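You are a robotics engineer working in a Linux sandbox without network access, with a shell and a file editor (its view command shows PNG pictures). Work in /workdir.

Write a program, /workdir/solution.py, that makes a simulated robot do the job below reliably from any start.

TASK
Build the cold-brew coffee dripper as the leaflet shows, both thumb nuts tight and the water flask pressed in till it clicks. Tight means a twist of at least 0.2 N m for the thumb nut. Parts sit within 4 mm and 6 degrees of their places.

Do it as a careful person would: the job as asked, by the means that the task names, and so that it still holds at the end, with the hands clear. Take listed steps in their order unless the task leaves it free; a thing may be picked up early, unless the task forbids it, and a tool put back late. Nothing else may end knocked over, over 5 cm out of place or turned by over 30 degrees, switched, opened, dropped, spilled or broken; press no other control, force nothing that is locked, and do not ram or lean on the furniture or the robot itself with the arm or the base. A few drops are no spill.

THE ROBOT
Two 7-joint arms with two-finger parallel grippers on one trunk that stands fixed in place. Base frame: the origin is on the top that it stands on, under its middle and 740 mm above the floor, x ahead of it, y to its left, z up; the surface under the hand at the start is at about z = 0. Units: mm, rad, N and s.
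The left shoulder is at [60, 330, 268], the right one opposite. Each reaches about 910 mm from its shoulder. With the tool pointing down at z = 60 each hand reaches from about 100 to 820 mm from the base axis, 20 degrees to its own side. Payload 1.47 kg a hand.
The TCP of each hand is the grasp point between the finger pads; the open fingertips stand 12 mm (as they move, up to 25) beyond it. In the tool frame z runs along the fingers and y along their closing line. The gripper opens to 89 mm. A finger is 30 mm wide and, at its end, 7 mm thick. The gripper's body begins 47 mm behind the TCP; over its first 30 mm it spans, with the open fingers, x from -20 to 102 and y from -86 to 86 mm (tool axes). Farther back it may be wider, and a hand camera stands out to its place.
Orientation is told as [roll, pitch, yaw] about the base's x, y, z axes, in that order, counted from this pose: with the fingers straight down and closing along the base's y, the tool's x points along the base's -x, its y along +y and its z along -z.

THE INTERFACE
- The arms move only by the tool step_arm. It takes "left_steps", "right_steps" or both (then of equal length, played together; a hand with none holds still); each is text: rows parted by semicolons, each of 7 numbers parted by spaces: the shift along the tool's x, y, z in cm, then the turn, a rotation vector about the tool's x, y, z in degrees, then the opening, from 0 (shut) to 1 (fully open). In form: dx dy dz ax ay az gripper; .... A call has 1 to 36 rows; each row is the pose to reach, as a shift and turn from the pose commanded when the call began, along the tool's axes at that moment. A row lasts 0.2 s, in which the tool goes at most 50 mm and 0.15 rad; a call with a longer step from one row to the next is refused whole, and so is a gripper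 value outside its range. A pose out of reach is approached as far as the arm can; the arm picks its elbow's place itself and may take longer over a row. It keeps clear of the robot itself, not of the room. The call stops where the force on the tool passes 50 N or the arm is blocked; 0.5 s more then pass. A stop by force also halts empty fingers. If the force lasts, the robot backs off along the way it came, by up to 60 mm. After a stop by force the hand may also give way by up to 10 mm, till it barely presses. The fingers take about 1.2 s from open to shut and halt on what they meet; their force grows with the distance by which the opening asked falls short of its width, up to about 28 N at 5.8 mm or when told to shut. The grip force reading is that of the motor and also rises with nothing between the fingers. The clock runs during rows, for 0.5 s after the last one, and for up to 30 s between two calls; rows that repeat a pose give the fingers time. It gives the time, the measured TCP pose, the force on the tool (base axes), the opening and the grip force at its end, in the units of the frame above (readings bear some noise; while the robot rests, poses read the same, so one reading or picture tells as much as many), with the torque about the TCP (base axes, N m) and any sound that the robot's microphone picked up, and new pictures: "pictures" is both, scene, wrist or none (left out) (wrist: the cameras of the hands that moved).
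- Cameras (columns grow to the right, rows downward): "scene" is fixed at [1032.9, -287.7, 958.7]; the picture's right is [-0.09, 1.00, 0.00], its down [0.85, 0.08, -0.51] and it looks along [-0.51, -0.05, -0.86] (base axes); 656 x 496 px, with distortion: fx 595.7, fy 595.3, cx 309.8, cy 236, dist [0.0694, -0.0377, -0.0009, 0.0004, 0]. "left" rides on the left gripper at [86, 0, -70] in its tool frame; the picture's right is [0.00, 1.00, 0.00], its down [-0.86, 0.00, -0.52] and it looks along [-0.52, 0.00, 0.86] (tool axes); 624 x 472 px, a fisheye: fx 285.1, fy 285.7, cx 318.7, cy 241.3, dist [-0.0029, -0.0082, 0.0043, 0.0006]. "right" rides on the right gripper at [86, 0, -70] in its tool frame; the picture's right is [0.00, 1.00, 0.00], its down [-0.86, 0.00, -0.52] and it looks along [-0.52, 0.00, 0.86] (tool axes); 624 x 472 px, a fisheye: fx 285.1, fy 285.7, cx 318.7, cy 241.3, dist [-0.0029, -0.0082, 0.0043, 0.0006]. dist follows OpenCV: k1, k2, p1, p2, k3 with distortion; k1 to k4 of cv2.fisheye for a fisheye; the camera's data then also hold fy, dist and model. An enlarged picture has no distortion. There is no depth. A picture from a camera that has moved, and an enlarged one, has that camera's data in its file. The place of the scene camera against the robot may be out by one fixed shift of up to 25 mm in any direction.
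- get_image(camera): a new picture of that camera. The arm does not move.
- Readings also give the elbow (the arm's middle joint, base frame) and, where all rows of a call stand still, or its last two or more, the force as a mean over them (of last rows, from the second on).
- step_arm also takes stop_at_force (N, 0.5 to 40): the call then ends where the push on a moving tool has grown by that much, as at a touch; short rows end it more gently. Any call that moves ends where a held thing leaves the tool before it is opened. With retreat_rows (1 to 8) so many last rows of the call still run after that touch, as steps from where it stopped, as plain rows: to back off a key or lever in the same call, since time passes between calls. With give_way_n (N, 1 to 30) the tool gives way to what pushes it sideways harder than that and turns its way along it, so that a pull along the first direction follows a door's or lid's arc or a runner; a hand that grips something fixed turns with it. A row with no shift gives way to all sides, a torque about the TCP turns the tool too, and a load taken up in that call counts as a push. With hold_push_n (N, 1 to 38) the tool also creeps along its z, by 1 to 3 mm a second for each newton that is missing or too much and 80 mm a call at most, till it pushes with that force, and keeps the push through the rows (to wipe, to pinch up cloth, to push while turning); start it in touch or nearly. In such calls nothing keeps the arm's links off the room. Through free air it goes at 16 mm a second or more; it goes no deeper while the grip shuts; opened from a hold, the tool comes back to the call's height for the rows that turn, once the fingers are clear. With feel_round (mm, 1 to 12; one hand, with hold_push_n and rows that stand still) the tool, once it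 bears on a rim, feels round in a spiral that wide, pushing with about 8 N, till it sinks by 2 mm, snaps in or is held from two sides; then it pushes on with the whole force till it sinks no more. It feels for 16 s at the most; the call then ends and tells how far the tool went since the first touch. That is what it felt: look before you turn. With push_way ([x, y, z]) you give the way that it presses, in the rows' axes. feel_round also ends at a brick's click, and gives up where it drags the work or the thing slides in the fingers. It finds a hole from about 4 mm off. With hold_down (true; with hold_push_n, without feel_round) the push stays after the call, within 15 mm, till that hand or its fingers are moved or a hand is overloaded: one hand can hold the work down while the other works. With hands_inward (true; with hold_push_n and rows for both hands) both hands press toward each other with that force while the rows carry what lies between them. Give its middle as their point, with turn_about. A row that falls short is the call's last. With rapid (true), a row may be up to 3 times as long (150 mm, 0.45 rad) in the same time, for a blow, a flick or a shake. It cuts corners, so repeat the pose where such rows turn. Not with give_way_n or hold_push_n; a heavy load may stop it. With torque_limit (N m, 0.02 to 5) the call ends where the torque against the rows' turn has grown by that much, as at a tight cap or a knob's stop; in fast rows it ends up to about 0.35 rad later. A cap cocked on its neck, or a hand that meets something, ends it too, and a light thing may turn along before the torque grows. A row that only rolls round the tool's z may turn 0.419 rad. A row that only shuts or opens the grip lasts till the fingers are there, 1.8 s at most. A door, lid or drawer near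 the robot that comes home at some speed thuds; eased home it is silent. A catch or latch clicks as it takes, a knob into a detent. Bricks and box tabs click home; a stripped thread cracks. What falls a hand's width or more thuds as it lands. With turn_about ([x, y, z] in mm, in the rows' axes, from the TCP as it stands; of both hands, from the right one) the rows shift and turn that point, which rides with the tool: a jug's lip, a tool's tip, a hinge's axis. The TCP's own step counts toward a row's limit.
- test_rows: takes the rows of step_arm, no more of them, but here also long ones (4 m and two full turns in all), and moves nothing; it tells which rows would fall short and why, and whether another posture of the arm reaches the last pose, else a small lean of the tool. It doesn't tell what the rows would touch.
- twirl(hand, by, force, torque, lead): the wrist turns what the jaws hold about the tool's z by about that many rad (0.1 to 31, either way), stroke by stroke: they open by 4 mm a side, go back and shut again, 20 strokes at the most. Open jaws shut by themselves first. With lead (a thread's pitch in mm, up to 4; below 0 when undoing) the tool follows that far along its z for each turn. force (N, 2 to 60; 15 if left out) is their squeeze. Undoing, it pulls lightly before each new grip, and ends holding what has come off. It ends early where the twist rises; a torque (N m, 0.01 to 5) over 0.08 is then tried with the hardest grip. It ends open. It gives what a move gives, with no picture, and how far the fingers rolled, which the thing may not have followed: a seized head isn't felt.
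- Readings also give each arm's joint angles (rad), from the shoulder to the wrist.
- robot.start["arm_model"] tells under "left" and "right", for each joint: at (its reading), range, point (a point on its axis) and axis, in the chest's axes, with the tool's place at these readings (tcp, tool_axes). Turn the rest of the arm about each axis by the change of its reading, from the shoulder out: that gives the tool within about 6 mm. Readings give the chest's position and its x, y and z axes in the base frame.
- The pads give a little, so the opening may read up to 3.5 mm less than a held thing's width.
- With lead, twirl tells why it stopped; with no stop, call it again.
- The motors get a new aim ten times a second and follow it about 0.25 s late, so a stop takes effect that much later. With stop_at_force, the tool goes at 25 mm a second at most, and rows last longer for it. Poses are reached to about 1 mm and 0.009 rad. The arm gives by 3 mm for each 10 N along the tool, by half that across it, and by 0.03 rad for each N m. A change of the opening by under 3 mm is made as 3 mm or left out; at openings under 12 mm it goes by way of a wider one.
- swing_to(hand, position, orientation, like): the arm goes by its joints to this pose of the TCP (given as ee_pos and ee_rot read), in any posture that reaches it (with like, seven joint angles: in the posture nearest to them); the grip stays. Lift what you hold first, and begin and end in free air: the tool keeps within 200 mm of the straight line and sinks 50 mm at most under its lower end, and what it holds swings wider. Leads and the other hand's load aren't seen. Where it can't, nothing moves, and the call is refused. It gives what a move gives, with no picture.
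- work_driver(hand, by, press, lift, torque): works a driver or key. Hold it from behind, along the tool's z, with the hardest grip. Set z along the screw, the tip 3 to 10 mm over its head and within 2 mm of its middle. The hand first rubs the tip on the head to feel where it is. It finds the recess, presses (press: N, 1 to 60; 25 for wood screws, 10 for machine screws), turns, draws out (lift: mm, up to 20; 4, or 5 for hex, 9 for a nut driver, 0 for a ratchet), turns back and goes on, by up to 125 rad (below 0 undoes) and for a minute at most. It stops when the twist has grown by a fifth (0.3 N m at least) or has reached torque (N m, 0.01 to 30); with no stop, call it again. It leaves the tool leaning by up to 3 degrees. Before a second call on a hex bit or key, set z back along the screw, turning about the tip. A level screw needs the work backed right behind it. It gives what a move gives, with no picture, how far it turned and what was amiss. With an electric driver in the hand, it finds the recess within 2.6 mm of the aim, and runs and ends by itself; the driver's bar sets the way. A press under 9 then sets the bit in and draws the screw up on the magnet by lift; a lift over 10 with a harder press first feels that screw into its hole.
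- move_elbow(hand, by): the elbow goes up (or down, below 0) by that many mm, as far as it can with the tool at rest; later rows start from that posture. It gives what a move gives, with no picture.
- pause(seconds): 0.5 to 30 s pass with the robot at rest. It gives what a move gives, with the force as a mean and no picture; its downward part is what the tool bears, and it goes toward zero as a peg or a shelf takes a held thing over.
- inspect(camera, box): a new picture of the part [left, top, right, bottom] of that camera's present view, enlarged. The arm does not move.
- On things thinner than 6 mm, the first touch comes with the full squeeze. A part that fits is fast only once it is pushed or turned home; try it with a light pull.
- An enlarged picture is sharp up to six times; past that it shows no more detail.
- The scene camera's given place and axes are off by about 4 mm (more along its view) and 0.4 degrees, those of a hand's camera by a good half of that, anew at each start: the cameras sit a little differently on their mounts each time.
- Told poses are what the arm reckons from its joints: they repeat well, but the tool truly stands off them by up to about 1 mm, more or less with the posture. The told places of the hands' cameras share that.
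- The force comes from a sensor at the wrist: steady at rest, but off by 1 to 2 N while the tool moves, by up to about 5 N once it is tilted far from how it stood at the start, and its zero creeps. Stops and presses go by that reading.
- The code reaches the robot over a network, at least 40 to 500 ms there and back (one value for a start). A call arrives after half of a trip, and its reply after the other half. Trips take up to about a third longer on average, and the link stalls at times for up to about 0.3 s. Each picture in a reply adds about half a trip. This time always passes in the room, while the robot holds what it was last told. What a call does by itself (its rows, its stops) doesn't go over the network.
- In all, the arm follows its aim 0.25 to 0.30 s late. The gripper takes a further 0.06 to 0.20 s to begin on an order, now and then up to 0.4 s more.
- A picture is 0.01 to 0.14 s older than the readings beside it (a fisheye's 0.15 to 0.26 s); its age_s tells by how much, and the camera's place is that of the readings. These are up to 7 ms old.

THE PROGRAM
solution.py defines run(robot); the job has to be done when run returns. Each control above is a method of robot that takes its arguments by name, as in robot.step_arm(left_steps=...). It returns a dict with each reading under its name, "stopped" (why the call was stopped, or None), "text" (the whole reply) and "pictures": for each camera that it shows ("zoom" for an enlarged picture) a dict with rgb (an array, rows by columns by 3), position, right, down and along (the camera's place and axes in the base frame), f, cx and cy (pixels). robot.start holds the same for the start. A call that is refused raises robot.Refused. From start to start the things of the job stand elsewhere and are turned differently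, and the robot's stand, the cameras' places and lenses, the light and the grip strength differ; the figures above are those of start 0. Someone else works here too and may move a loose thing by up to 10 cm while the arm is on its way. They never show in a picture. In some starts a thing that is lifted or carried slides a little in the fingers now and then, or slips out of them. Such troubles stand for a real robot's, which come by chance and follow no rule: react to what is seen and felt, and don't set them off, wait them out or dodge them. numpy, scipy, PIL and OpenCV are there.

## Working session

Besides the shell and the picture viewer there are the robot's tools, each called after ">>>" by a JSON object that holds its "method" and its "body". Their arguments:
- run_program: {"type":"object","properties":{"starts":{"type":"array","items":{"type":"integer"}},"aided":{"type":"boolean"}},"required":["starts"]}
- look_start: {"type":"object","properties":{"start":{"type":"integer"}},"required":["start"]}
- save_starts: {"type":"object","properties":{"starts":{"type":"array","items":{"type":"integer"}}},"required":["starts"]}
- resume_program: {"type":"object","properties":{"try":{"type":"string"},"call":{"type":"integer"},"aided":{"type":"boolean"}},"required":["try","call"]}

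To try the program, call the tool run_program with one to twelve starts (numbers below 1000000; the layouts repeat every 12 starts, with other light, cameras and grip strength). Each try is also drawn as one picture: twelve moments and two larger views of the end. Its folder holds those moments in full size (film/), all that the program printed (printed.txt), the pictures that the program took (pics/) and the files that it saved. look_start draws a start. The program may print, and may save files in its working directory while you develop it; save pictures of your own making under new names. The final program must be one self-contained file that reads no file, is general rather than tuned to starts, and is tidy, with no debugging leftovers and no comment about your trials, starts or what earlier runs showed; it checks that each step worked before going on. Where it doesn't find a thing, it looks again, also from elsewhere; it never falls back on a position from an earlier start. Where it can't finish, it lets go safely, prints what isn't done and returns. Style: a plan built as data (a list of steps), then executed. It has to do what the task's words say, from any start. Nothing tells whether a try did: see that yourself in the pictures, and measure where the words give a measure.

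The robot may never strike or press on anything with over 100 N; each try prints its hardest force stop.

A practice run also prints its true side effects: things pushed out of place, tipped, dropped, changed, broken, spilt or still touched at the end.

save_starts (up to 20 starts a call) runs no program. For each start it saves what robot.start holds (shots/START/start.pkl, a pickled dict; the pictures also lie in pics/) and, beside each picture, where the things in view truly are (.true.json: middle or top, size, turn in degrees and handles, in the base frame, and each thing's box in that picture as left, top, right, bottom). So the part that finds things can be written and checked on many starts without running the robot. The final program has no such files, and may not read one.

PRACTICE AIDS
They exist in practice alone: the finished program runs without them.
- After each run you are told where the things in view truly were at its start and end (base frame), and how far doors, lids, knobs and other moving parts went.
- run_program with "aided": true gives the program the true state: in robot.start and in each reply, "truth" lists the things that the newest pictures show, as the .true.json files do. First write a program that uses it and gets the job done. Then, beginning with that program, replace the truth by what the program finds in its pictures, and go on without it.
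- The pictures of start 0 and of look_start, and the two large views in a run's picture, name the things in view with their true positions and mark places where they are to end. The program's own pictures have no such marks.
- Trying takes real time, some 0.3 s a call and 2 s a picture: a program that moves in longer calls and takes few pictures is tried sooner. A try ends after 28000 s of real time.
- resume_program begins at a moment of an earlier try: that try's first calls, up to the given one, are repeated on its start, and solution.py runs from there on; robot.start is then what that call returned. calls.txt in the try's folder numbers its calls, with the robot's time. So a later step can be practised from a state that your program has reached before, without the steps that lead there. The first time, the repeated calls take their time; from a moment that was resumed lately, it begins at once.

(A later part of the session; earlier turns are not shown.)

```bash
cd /workdir && for s in 81 74 54 60 49; do echo "== $s"; cat runs/027_start$s/printed.txt; done; ./lg 027_start81 'zzzz' 190 | awk '/second nut/{f=1} /tighten the second/{f=0} f' | grep -v "swing_to r {} .*g88" | head -150
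```

```text
== 81
find the parts: can't find the grounds glass
set in the first nut: the thumb nut isn't where it was
set in the second nut: the thumb nut slipped out of the fingers
set in the second nut: the thumb nut slipped out of the fingers
set in the second nut: the thumb nut slipped out of the fingers
The dripper is built.
== 74
set in the wide shelf: the wide shelf slipped out of the fingers
set in the first nut: the thumb nut isn't where it was
set in the second nut: the thumb nut slipped out of the fingers
set in the second nut: the thumb nut can't be gripped where it seems to be
The dripper is built.
== 54
set in the second nut: the thumb nut slipped out of the fingers
The dripper is built.
== 60
set in the lid: the lid isn't where it was
The dripper is built.
== 49
set in the lid: the lid isn't where it was
The dripper is built.
===== set in the second nut
RELAY
   [755] t1875 step_arm r {1} -> [299.9, -215.5, 345.8] F[1.0, 0.4, -0.3] g42.4  
   [756] t1879 swing_to r {} -> [724.4, -476.7, 54.1] F[0.4, 0.6, -0.1] g42.4  
  fit#136 track thumb nut | 0.80 p1.2 [-0.3  0.3  0.9] [-0.1 -0.  -0. ]
   [759] t1883 step_arm r {3, 'saf': 6} -> [739.7, -461.4, 43.4] F[0.4, 0.6, -0.4] g42.4  
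  fit#137 track thumb nut | 0.81 p1.2 [-0.4 -0.   0.6] [ 0.2  0.1 -0. ]
   [762] t1888 step_arm r {9, 'saf': 6} -> [761.1, -439.6, 28.5] F[0.6, 0.5, -0.4] g42.4  
   [763] t1890 step_arm r {1} -> [761.4, -439.2, 28.8] F[0.6, 0.7, -0.1] g26.8  
   [764] t1893 step_arm r {5, 'saf': 15} -> [761.5, -439.4, 78.3] F[0.8, 0.5, -1.1] g26.8  
  fit#138 track_held thumb nut | 0.83 p0.3 [ 0.3 -0.4 -0.2] [-0.1 -0.2  0. ]
   [767] t1897 swing_to r {} -> [730.7, -389.6, 84.2] F[0.5, 0.3, -0.8] g26.8  
   [768] t1899 swing_to r {} -> [694.3, -351.2, 86.8] F[0.7, 0.5, -0.7] g26.8  
   [769] t1901 swing_to r {} -> [654.3, -324.7, 90.0] F[0.7, 0.5, -0.8] g26.8  
   [770] t1903 swing_to r {} -> [614.4, -309.4, 92.5] F[0.6, 0.6, -0.9] g26.8  
  fit#139 track_held thumb nut | 0.87 p0.3 [ 0.3  0.1 -0.1] [ 0.1 -0.  -0. ]
   [773] t1909 step_arm r {6, 'saf': 5} -> [614.7, -310.8, 50.9] F[0.9, 0.5, -0.6] g26.8  
   [774] t1912 step_arm r {15, 'saf': 5} -> [615.4, -311.1, 41.1] F[1.0, 0.4, 0.5] g26.8 row 15 TOUCH 
   [775] t1914 step_arm r {1} -> [614.3, -311.2, 41.3] F[0.8, 0.4, 0.0] g53.2  
   [776] t1918 step_arm r {6, 'saf': 8} -> [614.4, -338.7, 94.3] F[0.9, 0.4, -0.3] g53.2  
  fit#140 track thumb nut | 0.84 p1.2 [-1.3  0.2  0.5] [-0.   0.   0.1]
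RELAY
   [779] t1945 swing_to r {} -> [649.9, -227.3, 201.2] F[1.0, 0.4, 0.0] g53.2  
   [780] t1946 swing_to r {} -> [614.2, -243.7, 94.1] F[0.6, 0.3, -0.2] g53.2  
  fit#141 track thumb nut | 0.86 p1.2 [-0.3  3.3  0.4] [-0.1  0.  -0.1]
   [783] t1950 step_arm r {3, 'saf': 6} -> [614.3, -252.5, 72.9] F[0.9, 0.2, 0.1] g53.2  
  fit#142 track thumb nut | 0.84 p1.2 [0. 0. 0.] [-0.1  0.   0.1]
   [786] t1955 step_arm r {9, 'saf': 6} -> [613.8, -269.3, 41.8] F[0.8, 0.3, 0.1] g53.2  
   [787] t1957 step_arm r {1} -> [613.7, -269.0, 41.9] F[0.8, 0.4, 0.3] g26.8  
   [788] t1958 step_arm r {5, 'saf': 15} -> [614.5, -269.2, 64.8] F[1.0, 0.2, 0.2] g0.0 row 3 (right hand): the held thing left the tool 
SETBACK the thumb nut slipped out of the fingers 
===== set in the second nut
   [789] t1960 step_arm r {1} -> [614.1, -269.2, 65.1] F[1.0, 0.4, 0.0] g10.0  
   [790] t1964 step_arm r {8, 'saf': 20} -> [613.9, -268.8, 144.7] F[1.0, 0.2, -0.1] g10.0  
   [791] t1966 step_arm r {1} -> [614.2, -268.9, 144.7] F[1.4, 0.2, 0.1] g88.3  
gather thumb nut ((0.99), ([ 614., -290.,   24.]))
  fit#143 examine thumb nut | 0.85 p3 [-0.   0.3  0.3] [-1.3 -0.  -2.7]
   alikes [0.85 0.64]
RELAY
   [811] t2023 step_arm r {1} -> [602.4, -277.4, 136.6] F[1.1, -0.1, 0.0] g53.5  
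   [812] t2026 swing_to r {} -> [688.6, -276.6, 229.9] F[0.7, -0.2, 0.0] g53.5  
   [813] t2029 swing_to r {} -> [616.1, -209.9, 59.1] F[1.3, -0.1, 0.1] g53.5  
  fit#144 track thumb nut | 0.81 p1.2 [0.5 1.4 1.7] [ 0.2  0.  -0. ]
   [816] t2033 step_arm r {3, 'saf': 6} -> [616.0, -231.4, 52.8] F[1.5, 0.1, -0.1] g53.5  
  fit#145 track thumb nut | 0.81 p1.2 [0.2 0.1 0.2] [-0.1 -0.  -0.1]
   [819] t2038 step_arm r {9, 'saf': 6} -> [614.8, -264.4, 41.2] F[1.1, -0.2, 0.3] g53.5  
   [820] t2040 step_arm r {1} -> [614.7, -264.4, 41.2] F[1.0, 0.0, 0.4] g27.1  
   [821] t2042 step_arm r {5, 'saf': 15} -> [614.5, -264.9, 91.7] F[1.3, -0.2, -0.6] g27.1  
  fit#146 track_held thumb nut | 0.87 p0.3 [ 0.1 -0.3 -0.3] [-0.8  0.1  0. ]
   [824] t2046 swing_to r {} -> [587.8, -262.5, 81.5] F[1.6, -0.4, -0.4] g27.1  
   [825] t2048 swing_to r {} -> [555.9, -240.9, 75.1] F[1.2, -0.5, -0.7] g27.1  
   [826] t2050 swing_to r {} -> [519.6, -206.0, 78.4] F[1.1, -0.4, -0.4] g27.1  
   [827] t2052 swing_to r {} -> [480.7, -164.6, 92.8] F[1.1, -0.1, -0.6] g27.1  
  fit#147 track_held thumb nut | 0.88 p0.3 [ 0.3 -0.1  0.3] [-0.1 -0.3 -0. ]
   [830] t2057 step_arm r {6, 'saf': 5} -> [480.9, -164.3, 50.7] F[1.2, -0.3, -0.5] g27.1  
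   [831] t2060 step_arm r {16, 'saf': 5} -> [480.5, -164.4, 43.8] F[0.6, -0.5, 0.5] g27.1 row 12 TOUCH 
   [832] t2061 step_arm r {1} -> [480.7, -165.4, 43.9] F[1.1, -0.1, 0.2] g53.2  
   [833] t2065 step_arm r {6, 'saf': 8} -> [490.1, -147.3, 100.1] F[1.1, -0.3, -0.2] g53.2  
  fit#148 track thumb nut | 0.83 p1.2 [0.1 0.1 0. ] [ 0.2 -0.2  0. ]
   [836] t2071 swing_to r {} -> [485.5, -153.5, 123.9] F[0.8, -0.1, -0.3] g53.2  
   [837] t2073 swing_to r {} -> [473.0, -177.4, 101.4] F[1.0, -0.1, -0.2] g53.2  
  fit#149 track thumb nut | 0.85 p1.2 [-0.1 -0.   1.1] [ 0.  0. -0.]
   [840] t2076 step_arm r {3, 'saf': 6} -> [472.6, -177.7, 79.0] F[0.9, -0.2, -0.1] g53.2  
  fit#150 track thumb nut | 0.89 p1.2 [ 0.1 -0.3 -0.1] [ 0.  0. -0.]
   [843] t2081 step_arm r {9, 'saf': 6} -> [473.1, -177.0, 42.7] F[0.9, -0.1, -0.2] g53.2  
   [844] t2083 step_arm r {1} -> [473.3, -177.2, 42.8] F[1.1, -0.5, 0.5] g27.1  
   [845] t2086 step_arm r {5, 'saf': 15} -> [473.6, -177.0, 90.5] F[0.7, -0.4, 0.0] g0.0 row 5 (right hand): the held thing left the tool 
SETBACK the thumb nut slipped out of the fingers 
===== set in the second nut
   [846] t2087 step_arm r {1} -> [473.6, -177.0, 90.2] F[0.9, -0.3, -0.3] g10.0  
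   [847] t2090 step_arm r {5, 'saf': 20} -> [474.3, -177.2, 140.6] F[0.7, 0.1, -0.5] g10.0  
   [848] t2092 step_arm r {1} -> [473.8, -177.4, 140.1] F[0.9, -0.3, -0.3] g88.8  
gather thumb nut ((1.11), ([ 471., -179.,   17.]))
  fit#151 examine thumb nut | 0.89 p3 [0.3 0.2 2.6] [-1.1  0.4 -0. ]
   alikes [0.89 0.47]
   [867] t2132 step_arm r {1} -> [475.4, -189.9, 129.7] F[0.8, -0.3, -0.2] g52.8  
   [868] t2134 swing_to r {} -> [450.7, -173.6, 80.3] F[0.9, -0.1, -0.2] g52.8  
   [869] t2136 swing_to r {} -> [498.0, -137.0, 150.4] F[1.0, 0.0, -0.3] g52.8  
   [870] t2137 swing_to r {} -> [471.9, -179.0, 101.7] F[0.9, 0.2, -0.1] g52.8  
  fit#152 track thumb nut | 0.86 p1.2 [-0.4  1.   0.9] [-0.1 -0.1 -0. ]
   [873] t2141 step_arm r {3, 'saf': 6} -> [470.5, -178.0, 77.9] F[1.0, -0.1, -0.2] g52.8  
  fit#153 track thumb nut | 0.87 p1.2 [-0.1  0.2 -0.1] [ 0.1 -0.   0. ]
   [876] t2146 step_arm r {9, 'saf': 6} -> [470.7, -177.6, 43.1] F[1.1, 0.1, -0.1] g52.8  
   [877] t2148 step_arm r {1} -> [470.4, -177.7, 42.9] F[1.0, -0.2, 0.1] g27.1  
   [878] t2150 step_arm r {5, 'saf': 15} -> [470.7, -178.3, 69.5] F[1.1, -0.3, 0.0] g0.0 row 3 (right hand): the held thing left the tool 
SETBACK the thumb nut slipped out of the fingers 
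===== set in the second nut
   [879] t2151 step_arm r {1} -> [470.8, -178.1, 69.4] F[0.9, 0.0, -0.3] g10.0  
   [880] t2155 step_arm r {7, 'saf': 20} -> [470.9, -178.2, 139.6] F[0.8, 0.0, -0.4] g10.0  
   [881] t2157 step_arm r {1} -> [470.8, -178.4, 139.2] F[0.8, 0.0, -0.4] g88.8  
gather thumb nut ((1.15), ([ 470., -180.,   18.]))
  fit#154 examine thumb nut | 0.90 p3 [0.5 0.5 2.2] [-0.9  0.9 -0. ]
   alikes [0.9  0.46]
   [900] t2198 step_arm r {1} -> [474.9, -190.6, 129.9] F[0.5, 0.0, -0.2] g52.8  
   [901] t2200 swing_to r {} -> [450.0, -174.3, 80.5] F[0.6, -0.2, -0.2] g52.8  
   [902] t2202 swing_to r {} -> [496.8, -137.5, 149.2] F[0.3, 0.2, -0.8] g52.8  
   [903] t2203 swing_to r {} -> [470.6, -179.1, 101.6] F[0.8, 0.1, 0.1] g52.8  
  fit#155 track thumb nut | 0.88 p1.2 [-0.4  1.   1.1] [-0.2  0.2 -0. ]
   [906] t2207 step_arm r {3, 'saf': 6} -> [470.5, -178.6, 78.8] F[0.6, 0.0, 0.0] g52.8  
  fit#156 track thumb nut | 0.90 p1.2 [-0.4 -0.1 -0.3] [ 0.1 -0.  -0. ]
   [909] t2212 step_arm r {9, 'saf': 6} -> [470.4, -178.5, 43.2] F[0.7, 0.0, 0.0] g52.8  
   [910] t2214 step_arm r {1} -> [470.4, -178.1, 43.4] F[0.4, 0.0, 0.1] g26.8  
   [911] t2216 step_arm r {5, 'saf': 15} -> [470.4, -177.8, 93.1] F[0.7, -0.2, -0.8] g26.8  
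  fit#157 track_held thumb nut | 0.88 p0.3 [-0.3 -0.6 -0.3] [-0.1 -0.1  0. ]
   [914] t2220 swing_to r {} -> [449.7, -147.4, 131.3] F[0.5, 0.0, -0.8] g26.8  
   [915] t2222 swing_to r {} -> [461.8, -158.9, 261.1] F[0.6, 0.1, -0.9] g26.8  
   [916] t2224 swing_to r {} -> [436.8, -227.4, 295.6] F[0.6, 0.2, -0.7] g26.8  
   [917] t2225 swing_to r {} -> [411.7, -317.6, 341.8] F[0.6, 0.1, -0.9] g26.8  
  fit#158 track_held thumb nut | 0.91 p0.3 [ 0.1  0.1 -0.1] [ 0.1 -0.  -0. ]
  fit#159 track_dripper plinth | 0.83 p7 [-4.4 -3.9  0.5] [ 0.1 -0.6 -1.7]
   miss [ -4.95  -2.64 -30.22] h 59.22 turn 0.18
   [920] t2230 step_arm r {7, 'saf': 5} -> [406.4, -320.3, 311.1] F[0.7, -0.2, -0.5] g26.8  
  fit#160 track_held thumb nut | 0.90 p0.3 [0.  0.  0.1] [-0.  0. -0.]
  fit#161 track_dripper plinth | 0.69 p0.5 [-0.3  0.3 -0.3] [ 0.  0. -0.]
   miss [ -0.29  -1.4  -10.25] h 29.25 turn 0.17
   [923] t2234 step_arm r {3, 'saf': 5} -> [405.8, -321.4, 301.3] F[0.9, -0.1, -0.6] g26.8  
  fit#162 track_held thumb nut | 0.90 p0.3 [-0.1  0.   0. ] [-0.  0.  0.]
  fit#163 track_dripper plinth | 0.84 p0.2 [ 0.1 -0.1  0. ] [-0.  0.  0.]
   miss [ 0.39 -0.27 -2.06] h 19.06 turn 0.14
   [926] t2237 step_arm r {1, 'saf': 5} -> [405.8, -322.2, 298.9] F[0.7, -0.1, -0.7] g26.8  
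   [927] t2240 step_arm r {21, 'saf': 5} -> [406.7, -321.9, 290.2] F[0.3, 0.1, 0.4] g26.8 row 11 TOUCH 
   stop at 8.26 [0.3 0.1 0.4]
```

```bash
cd /workdir && cat src/60_rig*
```

```text
# ---------------------------------------------------------------- the robot


class Setback(Exception):
    """Something did not go as planned."""


class NoWay(Setback):
    """An arm can't get to where it should."""


class Astray(Setback):
    """A thing isn't where it was thought to be."""

    def __init__(self, body, message):
        super().__init__(f"the {body.kind.name} {message}")
        self.body = body


class Arm:
    """The readings of one arm, and what its hand holds."""

    def __init__(self, side, start):
        self.side, self.reluctance = side, 0.9 * SIDES.index(side)
        self.held = self.grip = None        # a body, and its pose in the tool frame
        self.calibrated = False
        self.dead_ends = 0                  # how often in a row no way was found for it
        self.note(start)
        self.opening = self.gap
        options = postures(side, frame(PARKED[side], spin(2, np.pi / 2) @ POINTING_DOWN))
        self.rest = options[np.argmin(strain(side, options))]
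        self.mount = inverse(self.pose) @ told_pose(start["pictures"][side])

    def note(self, reply):
        position, angles, self.joints, self.gap, self.force, self.torque = (
            np.array(reply[f"{self.side}_{name}"], float)[()]
            for name in ("ee_pos", "ee_rot", "joint angles", "finger_gap", "contact_force", "torque"))
        self.pose = frame(position, Rotation.from_euler("xyz", angles).as_matrix() @ POINTING_DOWN)
        if self.held:
            self.held.pose = self.pose @ self.grip

    def hold(self, body, pose):
        self.held, self.grip, body.pose = body, inverse(self.pose) @ pose, pose

    def rows(self, poses):
        lines = []
        for pose in poses:
            change = inverse(self.pose) @ pose
            row = [*change[:3, 3] / 10, *np.degrees(turn_vector(change[:3, :3])), min(1, self.opening / FULL_GAP)]
            lines.append(" ".join(f"{value:.4f}" for value in row))
        return {f"{self.side}_steps": "; ".join(lines)}


class Rig:
    """The robot's controls and cameras."""

    def __init__(self, robot, bodies):
        self.robot, self.lenses = robot, robot.start["pictures"]
        self.arms = {side: Arm(side, robot.start) for side in SIDES}
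        self.planner = Planner(bodies, self.arms)
        self.corrections = {camera: np.eye(4) for camera in self.lenses}
        self.greys = dict.fromkeys(self.lenses, USUAL_GREY)
        self.settled, self.sounds = True, ""

    def call(self, control, **arguments):
        reply = getattr(self.robot, control)(**arguments)
        for arm in self.arms.values():
            arm.note(reply)
        self.settled = control == "pause"
        self.sounds += " ".join(line for line in reply["text"].splitlines() if line.startswith("heard"))
        LOG.call(control, arguments, reply)  #DEV
        for arm in self.arms.values():
            if arm.held and arm.gap < arm.held.kind.grip[2] - 5:
                body, arm.held = arm.held, None
                raise Astray(body, "slipped out of the fingers")
        return reply

    def settle(self):
        if not self.settled:
            self.call("pause", seconds=0.5)

    def step(self, arm, poses, **options):
        """Takes the tool through poses; gives the last reply."""
        for first in range(0, len(poses), 36):
            reply = self.call("step_arm", **arm.rows(poses[first:first + 36]), **options)
            if reply["stopped"]:
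                break
        return reply

    def glide(self, arm, pose, pace=20.0, **options):
        """Moves the tool straight to a pose, by pace mm a row; raises a setback if it doesn't get there."""
        for _ in range(2):
            stopped = self.step(arm, straight(arm.pose, pose, pace), **options)["stopped"]
            if apart(arm.pose, pose)[0] < 3:
                return
            if stopped:
                break
        raise Setback(f"the {arm.side} hand was held up")

    def open(self, arm, gap):
        arm.opening = gap
        self.step(arm, [arm.pose])

    def withdraw(self, arm, gap=None):
        """Takes a hand straight out from among things, and then sets its opening if a gap is given."""
        poses = self.planner.retreat(arm, gap or arm.gap)
        if len(poses):
            self.step(arm, poses, stop_at_force=20)
        if gap and abs(gap - arm.gap) > 2:
            self.open(arm, gap)

    def hop(self, arm, joints):
        """Swings an arm to a posture by the robot's own way; tells whether it got there."""
        pose = tool_pose(arm.side, joints)
        angles = Rotation.from_matrix(pose[:3, :3] @ POINTING_DOWN).as_euler("xyz")
        try:
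            reply = self.call("swing_to", hand=arm.side, position=pose[:3, 3].tolist(), orientation=angles.tolist(),
                              like=joints.tolist())
        except self.robot.Refused:
            LOG.say("REFUSED", traceback.format_exc().splitlines()[-1], arm.joints, joints)  #DEV
            return False
        if reply["stopped"]:
            raise Setback(f"the {arm.side} arm was stopped ({reply['stopped']})")
        np.abs(arm.joints - joints).max() > 0.3 and LOG.say("POSTURE", arm.joints, joints)  #DEV
        return np.abs(arm.joints - joints).max() < 0.6

    def swing(self, arm, goal):
        """Takes an arm to a posture, round what is in the way; the other arm is parked first."""
        if goal is not arm.rest:
            self.park(self.arms[OTHER[arm.side]])
        for bend, direct in ((1, True), (0.25, True), (0.5, False), (0.5, False)):
            route = self.planner.route(arm, goal, direct, max(7, ROOMY - 3 - 4 * arm.dead_ends))
            if not route:
                break
            if all(self.hop(arm, joints) for start, end in zip([arm.joints, *route], route)
                   for joints in legs(arm, start, end, bend)):
                arm.dead_ends = 0
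                return
        arm.dead_ends += 1
        LOG.say("NOWAY", repr(arm.joints), repr(goal))  #DEV
        self.planner.barred.append((arm.side, tool_pose(arm.side, goal)))
        raise NoWay(f"the {arm.side} arm finds no way")

    def park(self, arm):
        if apart(arm.pose, tool_pose(arm.side, arm.rest))[0] > 10:
            self.swing(arm, arm.rest)

    def view(self, camera, picture):
        blinds = [(body.shape, body.pose, 3.0) for body in ROBOT]
        for arm in self.arms.values():
            if arm.side == camera:
                blinds.append((hand(arm.gap).shape, arm.pose, 1.2))
            else:
                blinds.append((Shape(Balls(*whole_arm(arm.side, arm.joints))), np.eye(4), 15.0))
        pose = told_pose(picture)
        if camera in self.arms:
            pose[:3, 3] = to_world(self.arms[camera].pose, self.arms[camera].mount[:3, 3])
        v = View(picture, pose @ self.corrections[camera], blinds, self.greys[camera]); v.cam = camera; v.arms = {s: (a.pose, a.joints, a.gap) for s, a in self.arms.items()}; LOG.n += picture is not self.lenses[camera]; return v  #DEV
        return View(picture, pose @ self.corrections[camera], blinds, self.greys[camera])

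    def picture(self, camera):
        self.settle()
        return self.view(camera, self.robot.get_image(camera=camera)["pictures"][camera])

    def prospect(self, camera):
        """A view without a new picture, to tell where things would show in one."""
        lens = self.lenses[camera]
        view = self.view(camera, lens)
        if camera in self.arms:
            view.camera = self.arms[camera].pose @ self.arms[camera].mount @ self.corrections[camera]
        return view

    def close_up(self, camera, points):
        """A picture that is enlarged to show some points."""
        self.settle()
        view = self.prospect(camera)
        pixels = view.project(points)
        pixels = pixels[view.contains(pixels, 0)]
        if not len(pixels):
            return self.picture(camera)
        size = np.array(view.rgb.shape[1::-1])
        half = np.minimum(np.maximum(np.ptp(pixels, axis=0) / 2 + 6, 40), (size - 2) / 2)
        if half.max() > 215:
            return self.picture(camera)
        middle = np.clip((pixels.min(0) + pixels.max(0)) / 2, half, size - 1 - half)
        box = np.concatenate([middle - half, middle + half]).round().astype(int).tolist()
        return self.view(camera, self.robot.inspect(camera=camera, box=box)["pictures"]["zoom"])
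```

```bash
cd /workdir && for s in 60 49; do echo "== $s"; ./lg 027_start$s 'zzzz' 190 | grep "gather lid"; ./lg 027_start$s 'zzzz' 190 | awk '/set in the lid/{f=1} f' | grep "fit#\|SETB\|gather\|alikes" | head -12; done; echo; ./lg 027_start81 'zzzz' 230 | awk '/set in the first post/{exit} 1' | grep "grounds\|SETB\|=====\|alikes" | head -50;  ./lg 027_start81 'zzzz' 190 | awk '/set in the narrow/{f=1} /set in the second nut/{f=0} f' | grep "track_dripper\|=====\|twirl\|seated"
```

```text
== 60
gather lid ((1.09), ([  76., -113.,   26.]))
gather lid ((1.0), ([160., -97.,  25.]))
  fit#147 track lid | 0.90 p1.2 [-0.  -0.  -0.1] [ 0.1 -0.  -0. ]
  fit#148 track lid | 0.11 p1.2 [-0.2  0.2 -0.2] [ 0.1 -0.1 -0. ]
SETBACK the lid isn't where it was 
  fit#149 examine lid | 0.05 p3 [ 2.6 -1.4  4. ] [ 14.8 -17.1  -0. ]
   alikes [-0.23 -0.46]
  fit#150 examine lid | 0.12 p3 [-3.1  0.8 -0.8] [1.7 4.7 3.3]
gather lid ((1.0), ([160., -97.,  25.]))
  fit#151 examine lid | 0.92 p3 [ 0.1 -0.7  1.3] [ 1.  -1.7 -0. ]
   alikes [ 0.92 -0.15]
  fit#152 track lid | 0.91 p1.2 [-0.   0.1  0. ] [0.1 0.1 0. ]
  fit#153 track lid | 0.92 p1.2 [ 0.1 -0.3 -0.1] [-0.1  0.1  0. ]
  fit#154 track_held lid | 0.91 p0.3 [ 0.1 -0.1  0.2] [-0.3 -0.4 -0. ]
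== 49
gather lid ((1.01), ([113., -86.,  26.]))
gather lid ((1.06), ([ 186., -123.,   25.]))
  fit#152 track lid | 0.88 p1.2 [-0.1  0.  -0.2] [ 0.3 -0.1  0. ]
  fit#153 track lid | 0.16 p1.2 [ 0.1  0.1 -0.1] [-0.1  0.9  0. ]
SETBACK the lid isn't where it was 
  fit#154 examine lid | 0.10 p3 [-1.6  0.2 -1. ] [-5.3  2.1 -0. ]
   alikes [-0.01 -0.55]
  fit#155 examine lid | 0.13 p3 [ 1.5 -1.8  2.2] [-8.1 -0.8 -4.3]
gather lid ((1.06), ([ 186., -123.,   25.]))
  fit#156 examine lid | 0.89 p3 [0.1 0.5 1.5] [-1.7 -0.1 -0. ]
   alikes [0.89 0.14]
  fit#157 track lid | 0.87 p1.2 [-0.  -0.3  0. ] [ 0.2 -0.2  0. ]
  fit#158 track lid | 0.86 p1.2 [0.1 0.3 0.1] [-0.  0.  0.]
  fit#159 track_held lid | 0.90 p0.3 [ 0.4 -0.1  0.6] [ 0.2 -0.3 -0. ]

===== find the parts
   alikes [0.94 0.2  0.25 0.37 0.46 0.56 0.62 0.71 0.7  0.64 0.4  0.4  0.43 0.41 0.26]
   alikes [0.94 0.28 0.29 0.37 0.48 0.56 0.63 0.7  0.71 0.67 0.59 0.41 0.43 0.2  0.15]
   alikes [1.08 0.73]
   alikes [ 0.89 -0.56]
gather grounds glass ((0.25), ([178., 143.,  25.])) ((-0.02), ([ 586., -474.,   43.])) ((-0.14), ([ 53., -11.,  26.]))
   alikes [ 1.12 -1.99]
   alikes [0.87 0.02]
   alikes [0.83 0.66]
   alikes [0.82 0.63]
   alikes [ 0.89 -0.46]
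gather grounds glass ((0.49), ([176., 139.,  26.])) ((-0.37), ([ 837., -157.,   63.])) ((-1.69), ([ 602., -504.,   25.])) ((-2.45), ([ 465., -435.,    6.])) ((-3.17), ([ 966., -226.,    9.]))
  fit#12 examine grounds glass | 0.35 p3 [-1.3  1.  -1. ] [ 0.   0.  -0.6]
   alikes [0.29 0.15]
  fit#13 examine grounds glass | 0.29 p3 [ 1.5 -0.6 -3. ] [2.4 2.7 1.4]
gather grounds glass ((0.52), ([175., 139.,  26.])) ((-0.09), ([ 598., -462.,   40.])) ((-1.77), ([ 957., -264.,   14.]))
  fit#14 examine grounds glass | 0.34 p3 [ 0.6 -1.   1.9] [-1.8 -1.9 -2.8]
   alikes [0.38 0.05]
  fit#15 examine grounds glass | 0.39 p3 [1.6 0.6 2.8] [2.2 2.3 0.5]
SETBACK can't find the grounds glass 
===== find the parts
   alikes [0.94 0.21 0.26 0.36 0.48 0.56 0.62 0.71 0.7  0.65 0.42 0.36 0.37 0.37 0.28]
   alikes [0.94 0.33 0.22 0.34 0.47 0.54 0.61 0.72 0.71 0.65 0.6  0.57 0.51 0.3  0.25]
   alikes [1.08 0.73]
   alikes [ 0.9  -0.53]
gather grounds glass ((0.7), ([156., 156.,  26.])) ((0.35), ([75.,  6., 27.])) ((-0.32), ([ 917., -324.,   59.])) ((-1.72), ([ 592., -493.,   15.]))
  fit#24 examine grounds glass | 0.88 p3 [1.  0.2 1.9] [ 0.5  0.5 -1. ]
   alikes [1.04 0.66]
   alikes [ 1.   -1.86]
   alikes [0.88 0.04]
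   alikes [0.82 0.7 ]
   alikes [0.81 0.67]
   alikes [ 0.89 -0.48]
===== set in the narrow shelf
  fit#103 track_dripper plinth | 0.79 p3 [ 1.4 -0.7 -1.6] [ 0.1  0.2 -0.1]
  fit#105 track_dripper plinth | 0.72 p0.5 [-0.1  0.   0. ] [ 0. -0. -0.]
  fit#107 track_dripper plinth | 0.74 p0.2 [-0.  0.  0.] [-0.  0.  0.]
  fit#108 track_dripper plinth | 0.86 p1.2 [-0.1 -0.3  0.5] [ 0.1  0.  -0. ]
   seated? [ 0.9  -0.69  0.86] 0.21
===== set in the first nut
===== set in the first nut
  fit#129 track_dripper plinth | 0.85 p1.2 [ 0.  -0.4 -0.3] [0.1 0.  0.1]
  fit#131 track_dripper plinth | 0.83 p0.5 [-0.   0.4  0.3] [ 0.   0.1 -0. ]
  fit#133 track_dripper plinth | 0.83 p0.2 [ 0.1 -0.2  0. ] [-0.  0.  0.]
===== tighten the first nut
   [748] t1741 twirl r {'by': 31, 'force': 15, 'torque': 0.3, 'lead': 1.25} -> [300.5, -214.5, 287.7] F[0.9, 0.2, 0.1] g41.2  ['fingers rolled: 19.373', 'strokes: 7']
   [749] t1803 twirl r {'by': 31, 'force': 15, 'torque': 0.3, 'lead': 1.25} -> [299.9, -215.7, 286.8] F[0.7, 0.4, 0.1] g41.2  ['fingers rolled: 15.708', 'strokes: 6']
   [750] t1837 twirl r {'by': 31, 'force': 15, 'torque': 0.3, 'lead': 1.25} -> [299.1, -215.9, 285.6] F[0.9, 0.5, -0.1] g40.4 the twist at the wrist rose to the torque asked for ['fingers ro
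  fit#134 track_dripper plinth | 0.90 p1.2 [0.6 0.5 0.6] [-0.4  0.1  1.4]
   seated? [0.48 0.31 1.03] 0.16
```

```bash
cd /workdir && ./lg 027_start74 'zzzz' 190 | awk '/set in the second nut/{f=1} /tighten the second/{f=0} f' | grep -v "swing_to r {} .*g88" | head -90
```

```text
===== set in the second nut
RELAY
   [493] t1075 swing_to r {} -> [700.4, -299.7, 89.6] F[-0.3, 0.6, -0.1] g53.1  
  fit#116 track thumb nut | 0.80 p1.2 [-0.3 -1.  -0.1] [0.1 0.1 0. ]
   [496] t1078 step_arm r {3, 'saf': 6} -> [706.7, -294.9, 65.6] F[-0.6, 0.3, -0.5] g53.1  
  fit#117 track thumb nut | 0.79 p1.2 [ 0.1 -0.  -0.1] [0.  0.1 0. ]
   [499] t1082 step_arm r {9, 'saf': 6} -> [715.2, -286.3, 33.0] F[-0.5, 0.7, -0.6] g53.1  
   [500] t1084 step_arm r {1} -> [715.2, -286.4, 33.1] F[-0.7, 0.4, -0.5] g27.1  
   [501] t1086 step_arm r {5, 'saf': 15} -> [714.4, -286.1, 72.5] F[-0.9, 0.4, -0.7] g0.0 row 5 (right hand): the held thing left the tool 
SETBACK the thumb nut slipped out of the fingers 
===== set in the second nut
   [502] t1087 step_arm r {1} -> [714.6, -286.3, 72.8] F[-0.8, 0.5, -0.6] g9.9  
   [503] t1091 step_arm r {7, 'saf': 20} -> [714.1, -286.4, 142.7] F[-0.8, 0.6, -0.8] g9.9  
   [504] t1093 step_arm r {1} -> [714.2, -286.6, 142.5] F[-0.9, 0.4, -0.7] g88.8  
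gather thumb nut ((1.04), ([ 730., -299.,   11.]))
  fit#118 examine thumb nut | 0.82 p3 [-0.6  0.9  2.3] [0.8 0.7 0.9]
   alikes [0.82 0.56]
RELAY
SETBACK the thumb nut can't be gripped where it seems to be 
===== set in the second nut
  fit#119 examine thumb nut | 0.81 p3 [ 0.2 -0.1 -0.2] [0. 0. 0.]
   alikes [0.81 0.54]
  fit#120 examine thumb nut | 0.82 p3 [-0.1  0.1  0.2] [-0. -0. -0.]
RELAY
   [529] t1197 step_arm r {1} -> [701.2, -258.5, 164.6] F[-0.4, 0.7, -0.5] g52.9  
   [530] t1198 swing_to r {} -> [728.2, -263.6, 87.5] F[-0.2, 0.5, -0.4] g52.9  
  fit#121 track thumb nut | 0.86 p1.2 [-0.8  0.4  0.9] [0. 0. 0.]
   [533] t1201 step_arm r {3, 'saf': 6} -> [730.3, -276.1, 67.0] F[-0.8, 1.0, -0.2] g52.9  
  fit#122 track thumb nut | 0.83 p1.2 [-0.   0.4 -0.1] [-0.1 -0.1 -0. ]
   [536] t1205 step_arm r {9, 'saf': 6} -> [735.7, -293.9, 37.4] F[-0.5, 0.6, -0.4] g52.9  
   [537] t1206 step_arm r {1} -> [735.7, -293.8, 37.6] F[-0.7, 0.5, -0.4] g27.1  
   [538] t1209 step_arm r {5, 'saf': 15} -> [735.2, -293.6, 87.7] F[-0.4, 0.6, -1.3] g27.1  
  fit#123 track_held thumb nut | 0.85 p0.3 [ 0.2 -0.1 -0.3] [-0.4 -0.2  0. ]
   [541] t1212 swing_to r {} -> [615.3, -291.6, 100.9] F[-0.5, 0.7, -1.3] g27.1  
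  fit#124 track_held thumb nut | 0.85 p0.3 [-0.1 -0.3 -0.1] [ 0.1 -0.2  0. ]
   [544] t1216 step_arm r {6, 'saf': 5} -> [615.6, -292.1, 59.0] F[-0.4, 0.6, -1.1] g27.1  
   [545] t1219 step_arm r {16, 'saf': 5} -> [616.1, -292.3, 49.9] F[-0.9, 0.5, -0.1] g27.1 row 13 TOUCH 
   [546] t1220 step_arm r {1} -> [616.1, -292.3, 49.9] F[-0.6, 0.6, -0.2] g53.1  
   [547] t1223 step_arm r {6, 'saf': 8} -> [616.2, -263.6, 102.8] F[-0.5, 0.6, -0.4] g53.1  
  fit#125 track thumb nut | 0.81 p1.2 [ 1.4 -0.3 -0.1] [-0.2 -0.   0.4]
RELAY
   [550] t1244 swing_to r {} -> [650.0, -245.6, 207.9] F[-0.3, 0.8, -0.4] g53.1  
   [551] t1247 swing_to r {} -> [617.5, -337.3, 94.7] F[-0.4, 0.8, -0.8] g53.1  
  fit#126 track thumb nut | 0.88 p1.2 [-0.  -3.3  0. ] [ 0.  0. -0.]
   [554] t1250 step_arm r {3, 'saf': 6} -> [617.5, -328.6, 72.2] F[-0.8, 0.7, -0.4] g52.9  
  fit#127 track thumb nut | 0.85 p1.2 [ 0.2 -0.3 -0.1] [ 0.1  0.  -0.2]
   [557] t1254 step_arm r {9, 'saf': 6} -> [616.7, -312.6, 41.7] F[-0.6, 0.6, -0.9] g53.1  
   [558] t1256 step_arm r {1} -> [616.6, -312.5, 42.0] F[-0.7, 0.2, -0.3] g26.9  
   [559] t1259 step_arm r {5, 'saf': 15} -> [616.9, -312.9, 92.0] F[-0.8, 0.6, -1.5] g26.9  
  fit#128 track_held thumb nut | 0.90 p0.3 [-0.2 -0.2 -0.1] [-0.2 -0.1  0. ]
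   [562] t1262 swing_to r {} -> [561.2, -219.4, 76.6] F[-0.5, 0.5, -1.3] g26.9  
   [563] t1264 swing_to r {} -> [491.3, -143.4, 71.0] F[-0.4, 0.6, -1.1] g26.9  
   [564] t1266 swing_to r {} -> [414.2, -88.2, 75.2] F[-0.6, 0.3, -1.1] g26.9  
   [565] t1268 swing_to r {} -> [334.6, -54.3, 87.6] F[-0.4, 0.8, -0.8] g26.9  
  fit#129 track_held thumb nut | 0.90 p0.3 [-0.  -0.2 -0.1] [ 0.  0. -0.]
   [568] t1272 step_arm r {6, 'saf': 5} -> [334.6, -54.2, 45.6] F[-0.5, 0.7, -1.1] g26.9  
   [569] t1274 step_arm r {15, 'saf': 5} -> [334.4, -54.3, 40.7] F[-0.4, 0.4, -0.1] g26.9 row 9 TOUCH 
   [570] t1275 step_arm r {1} -> [334.4, -54.3, 40.6] F[-0.3, 0.4, -0.3] g53.1  
   [571] t1278 step_arm r {6, 'saf': 8} -> [385.9, -68.0, 68.8] F[-0.4, 0.7, -0.5] g53.1  
  fit#130 track thumb nut | 0.89 p1.2 [ 0.2  0.1 -0.7] [0.1 0.1 0. ]
   [574] t1282 swing_to r {} -> [431.6, -57.9, 130.1] F[-0.5, 0.9, -0.4] g53.1  
   [575] t1284 swing_to r {} -> [317.8, -49.8, 103.5] F[-0.4, 0.6, -0.1] g53.1  
  fit#131 track thumb nut | 0.88 p1.2 [-1.7 -0.2 -0.8] [-0.  -0.2 -0. ]
   [578] t1287 step_arm r {3, 'saf': 6} -> [316.0, -51.3, 76.9] F[-0.3, 0.7, -0.4] g53.1  
  fit#132 track thumb nut | 0.90 p1.2 [-0.1 -0.2 -0. ] [0.1 0.1 0. ]
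   [581] t1291 step_arm r {9, 'saf': 6} -> [315.9, -49.7, 42.1] F[-0.5, 0.7, -0.4] g53.1  
   [582] t1293 step_arm r {1} -> [315.9, -49.7, 42.3] F[-0.5, 0.4, -0.2] g27.1  
   [583] t1296 step_arm r {5, 'saf': 15} -> [316.2, -49.8, 92.8] F[-0.5, 0.4, -0.9] g27.1  
  fit#133 track_held thumb nut | 0.90 p0.3 [-0.  -0.3 -0.2] [-0.2  0.   0. ]
   [586] t1300 swing_to r {} -> [408.3, -319.9, 342.3] F[-0.7, 0.6, -1.3] g27.1  
  fit#134 track_held thumb nut | 0.90 p0.3 [ 0.1  0.1 -0.1] [-0.  -0.1 -0. ]
  fit#135 track_dripper plinth | 0.81 p1.2 [-2.   0.  -0.4] [ 0.2 -0.2  0.2]
   miss [ -2.84  -0.08 -30.74] h 59.74 turn 0.22
   [589] t1303 step_arm r {7, 'saf': 5} -> [405.2, -319.8, 312.4] F[-0.4, 0.7, -1.1] g27.1  
  fit#136 track_held thumb nut | 0.89 p0.3 [-0.  0.  0.] [ 0.  0. -0.]
  fit#137 track_dripper plinth | 0.83 p0.5 [-0.2  0.1 -0.1] [ 0. -0. -0.]
   miss [ -0.19  -0.36 -10.44] h 29.44 turn 0.21
   [592] t1307 step_arm r {3, 'saf': 5} -> [404.4, -320.5, 302.4] F[-0.6, 0.6, -1.1] g27.1  
  fit#138 track_held thumb nut | 0.90 p0.3 [ 0. -0. -0.] [-0.  0.  0.]
  fit#139 track_dripper plinth | 0.83 p0.2 [ 0.1 -0.1  0.1] [ 0. -0.  0.]
   miss [ 0.84  0.33 -2.43] h 19.43 turn 0.16
   [595] t1309 step_arm r {1, 'saf': 5} -> [405.4, -320.7, 299.7] F[-0.4, 0.8, -1.1] g27.1  
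   [596] t1312 step_arm r {22, 'saf': 5} -> [405.8, -320.6, 289.8] F[-0.8, 0.3, -0.3] g27.1 row 11 TOUCH 
   stop at 7.13 [-0.8  0.3 -0.3]
```

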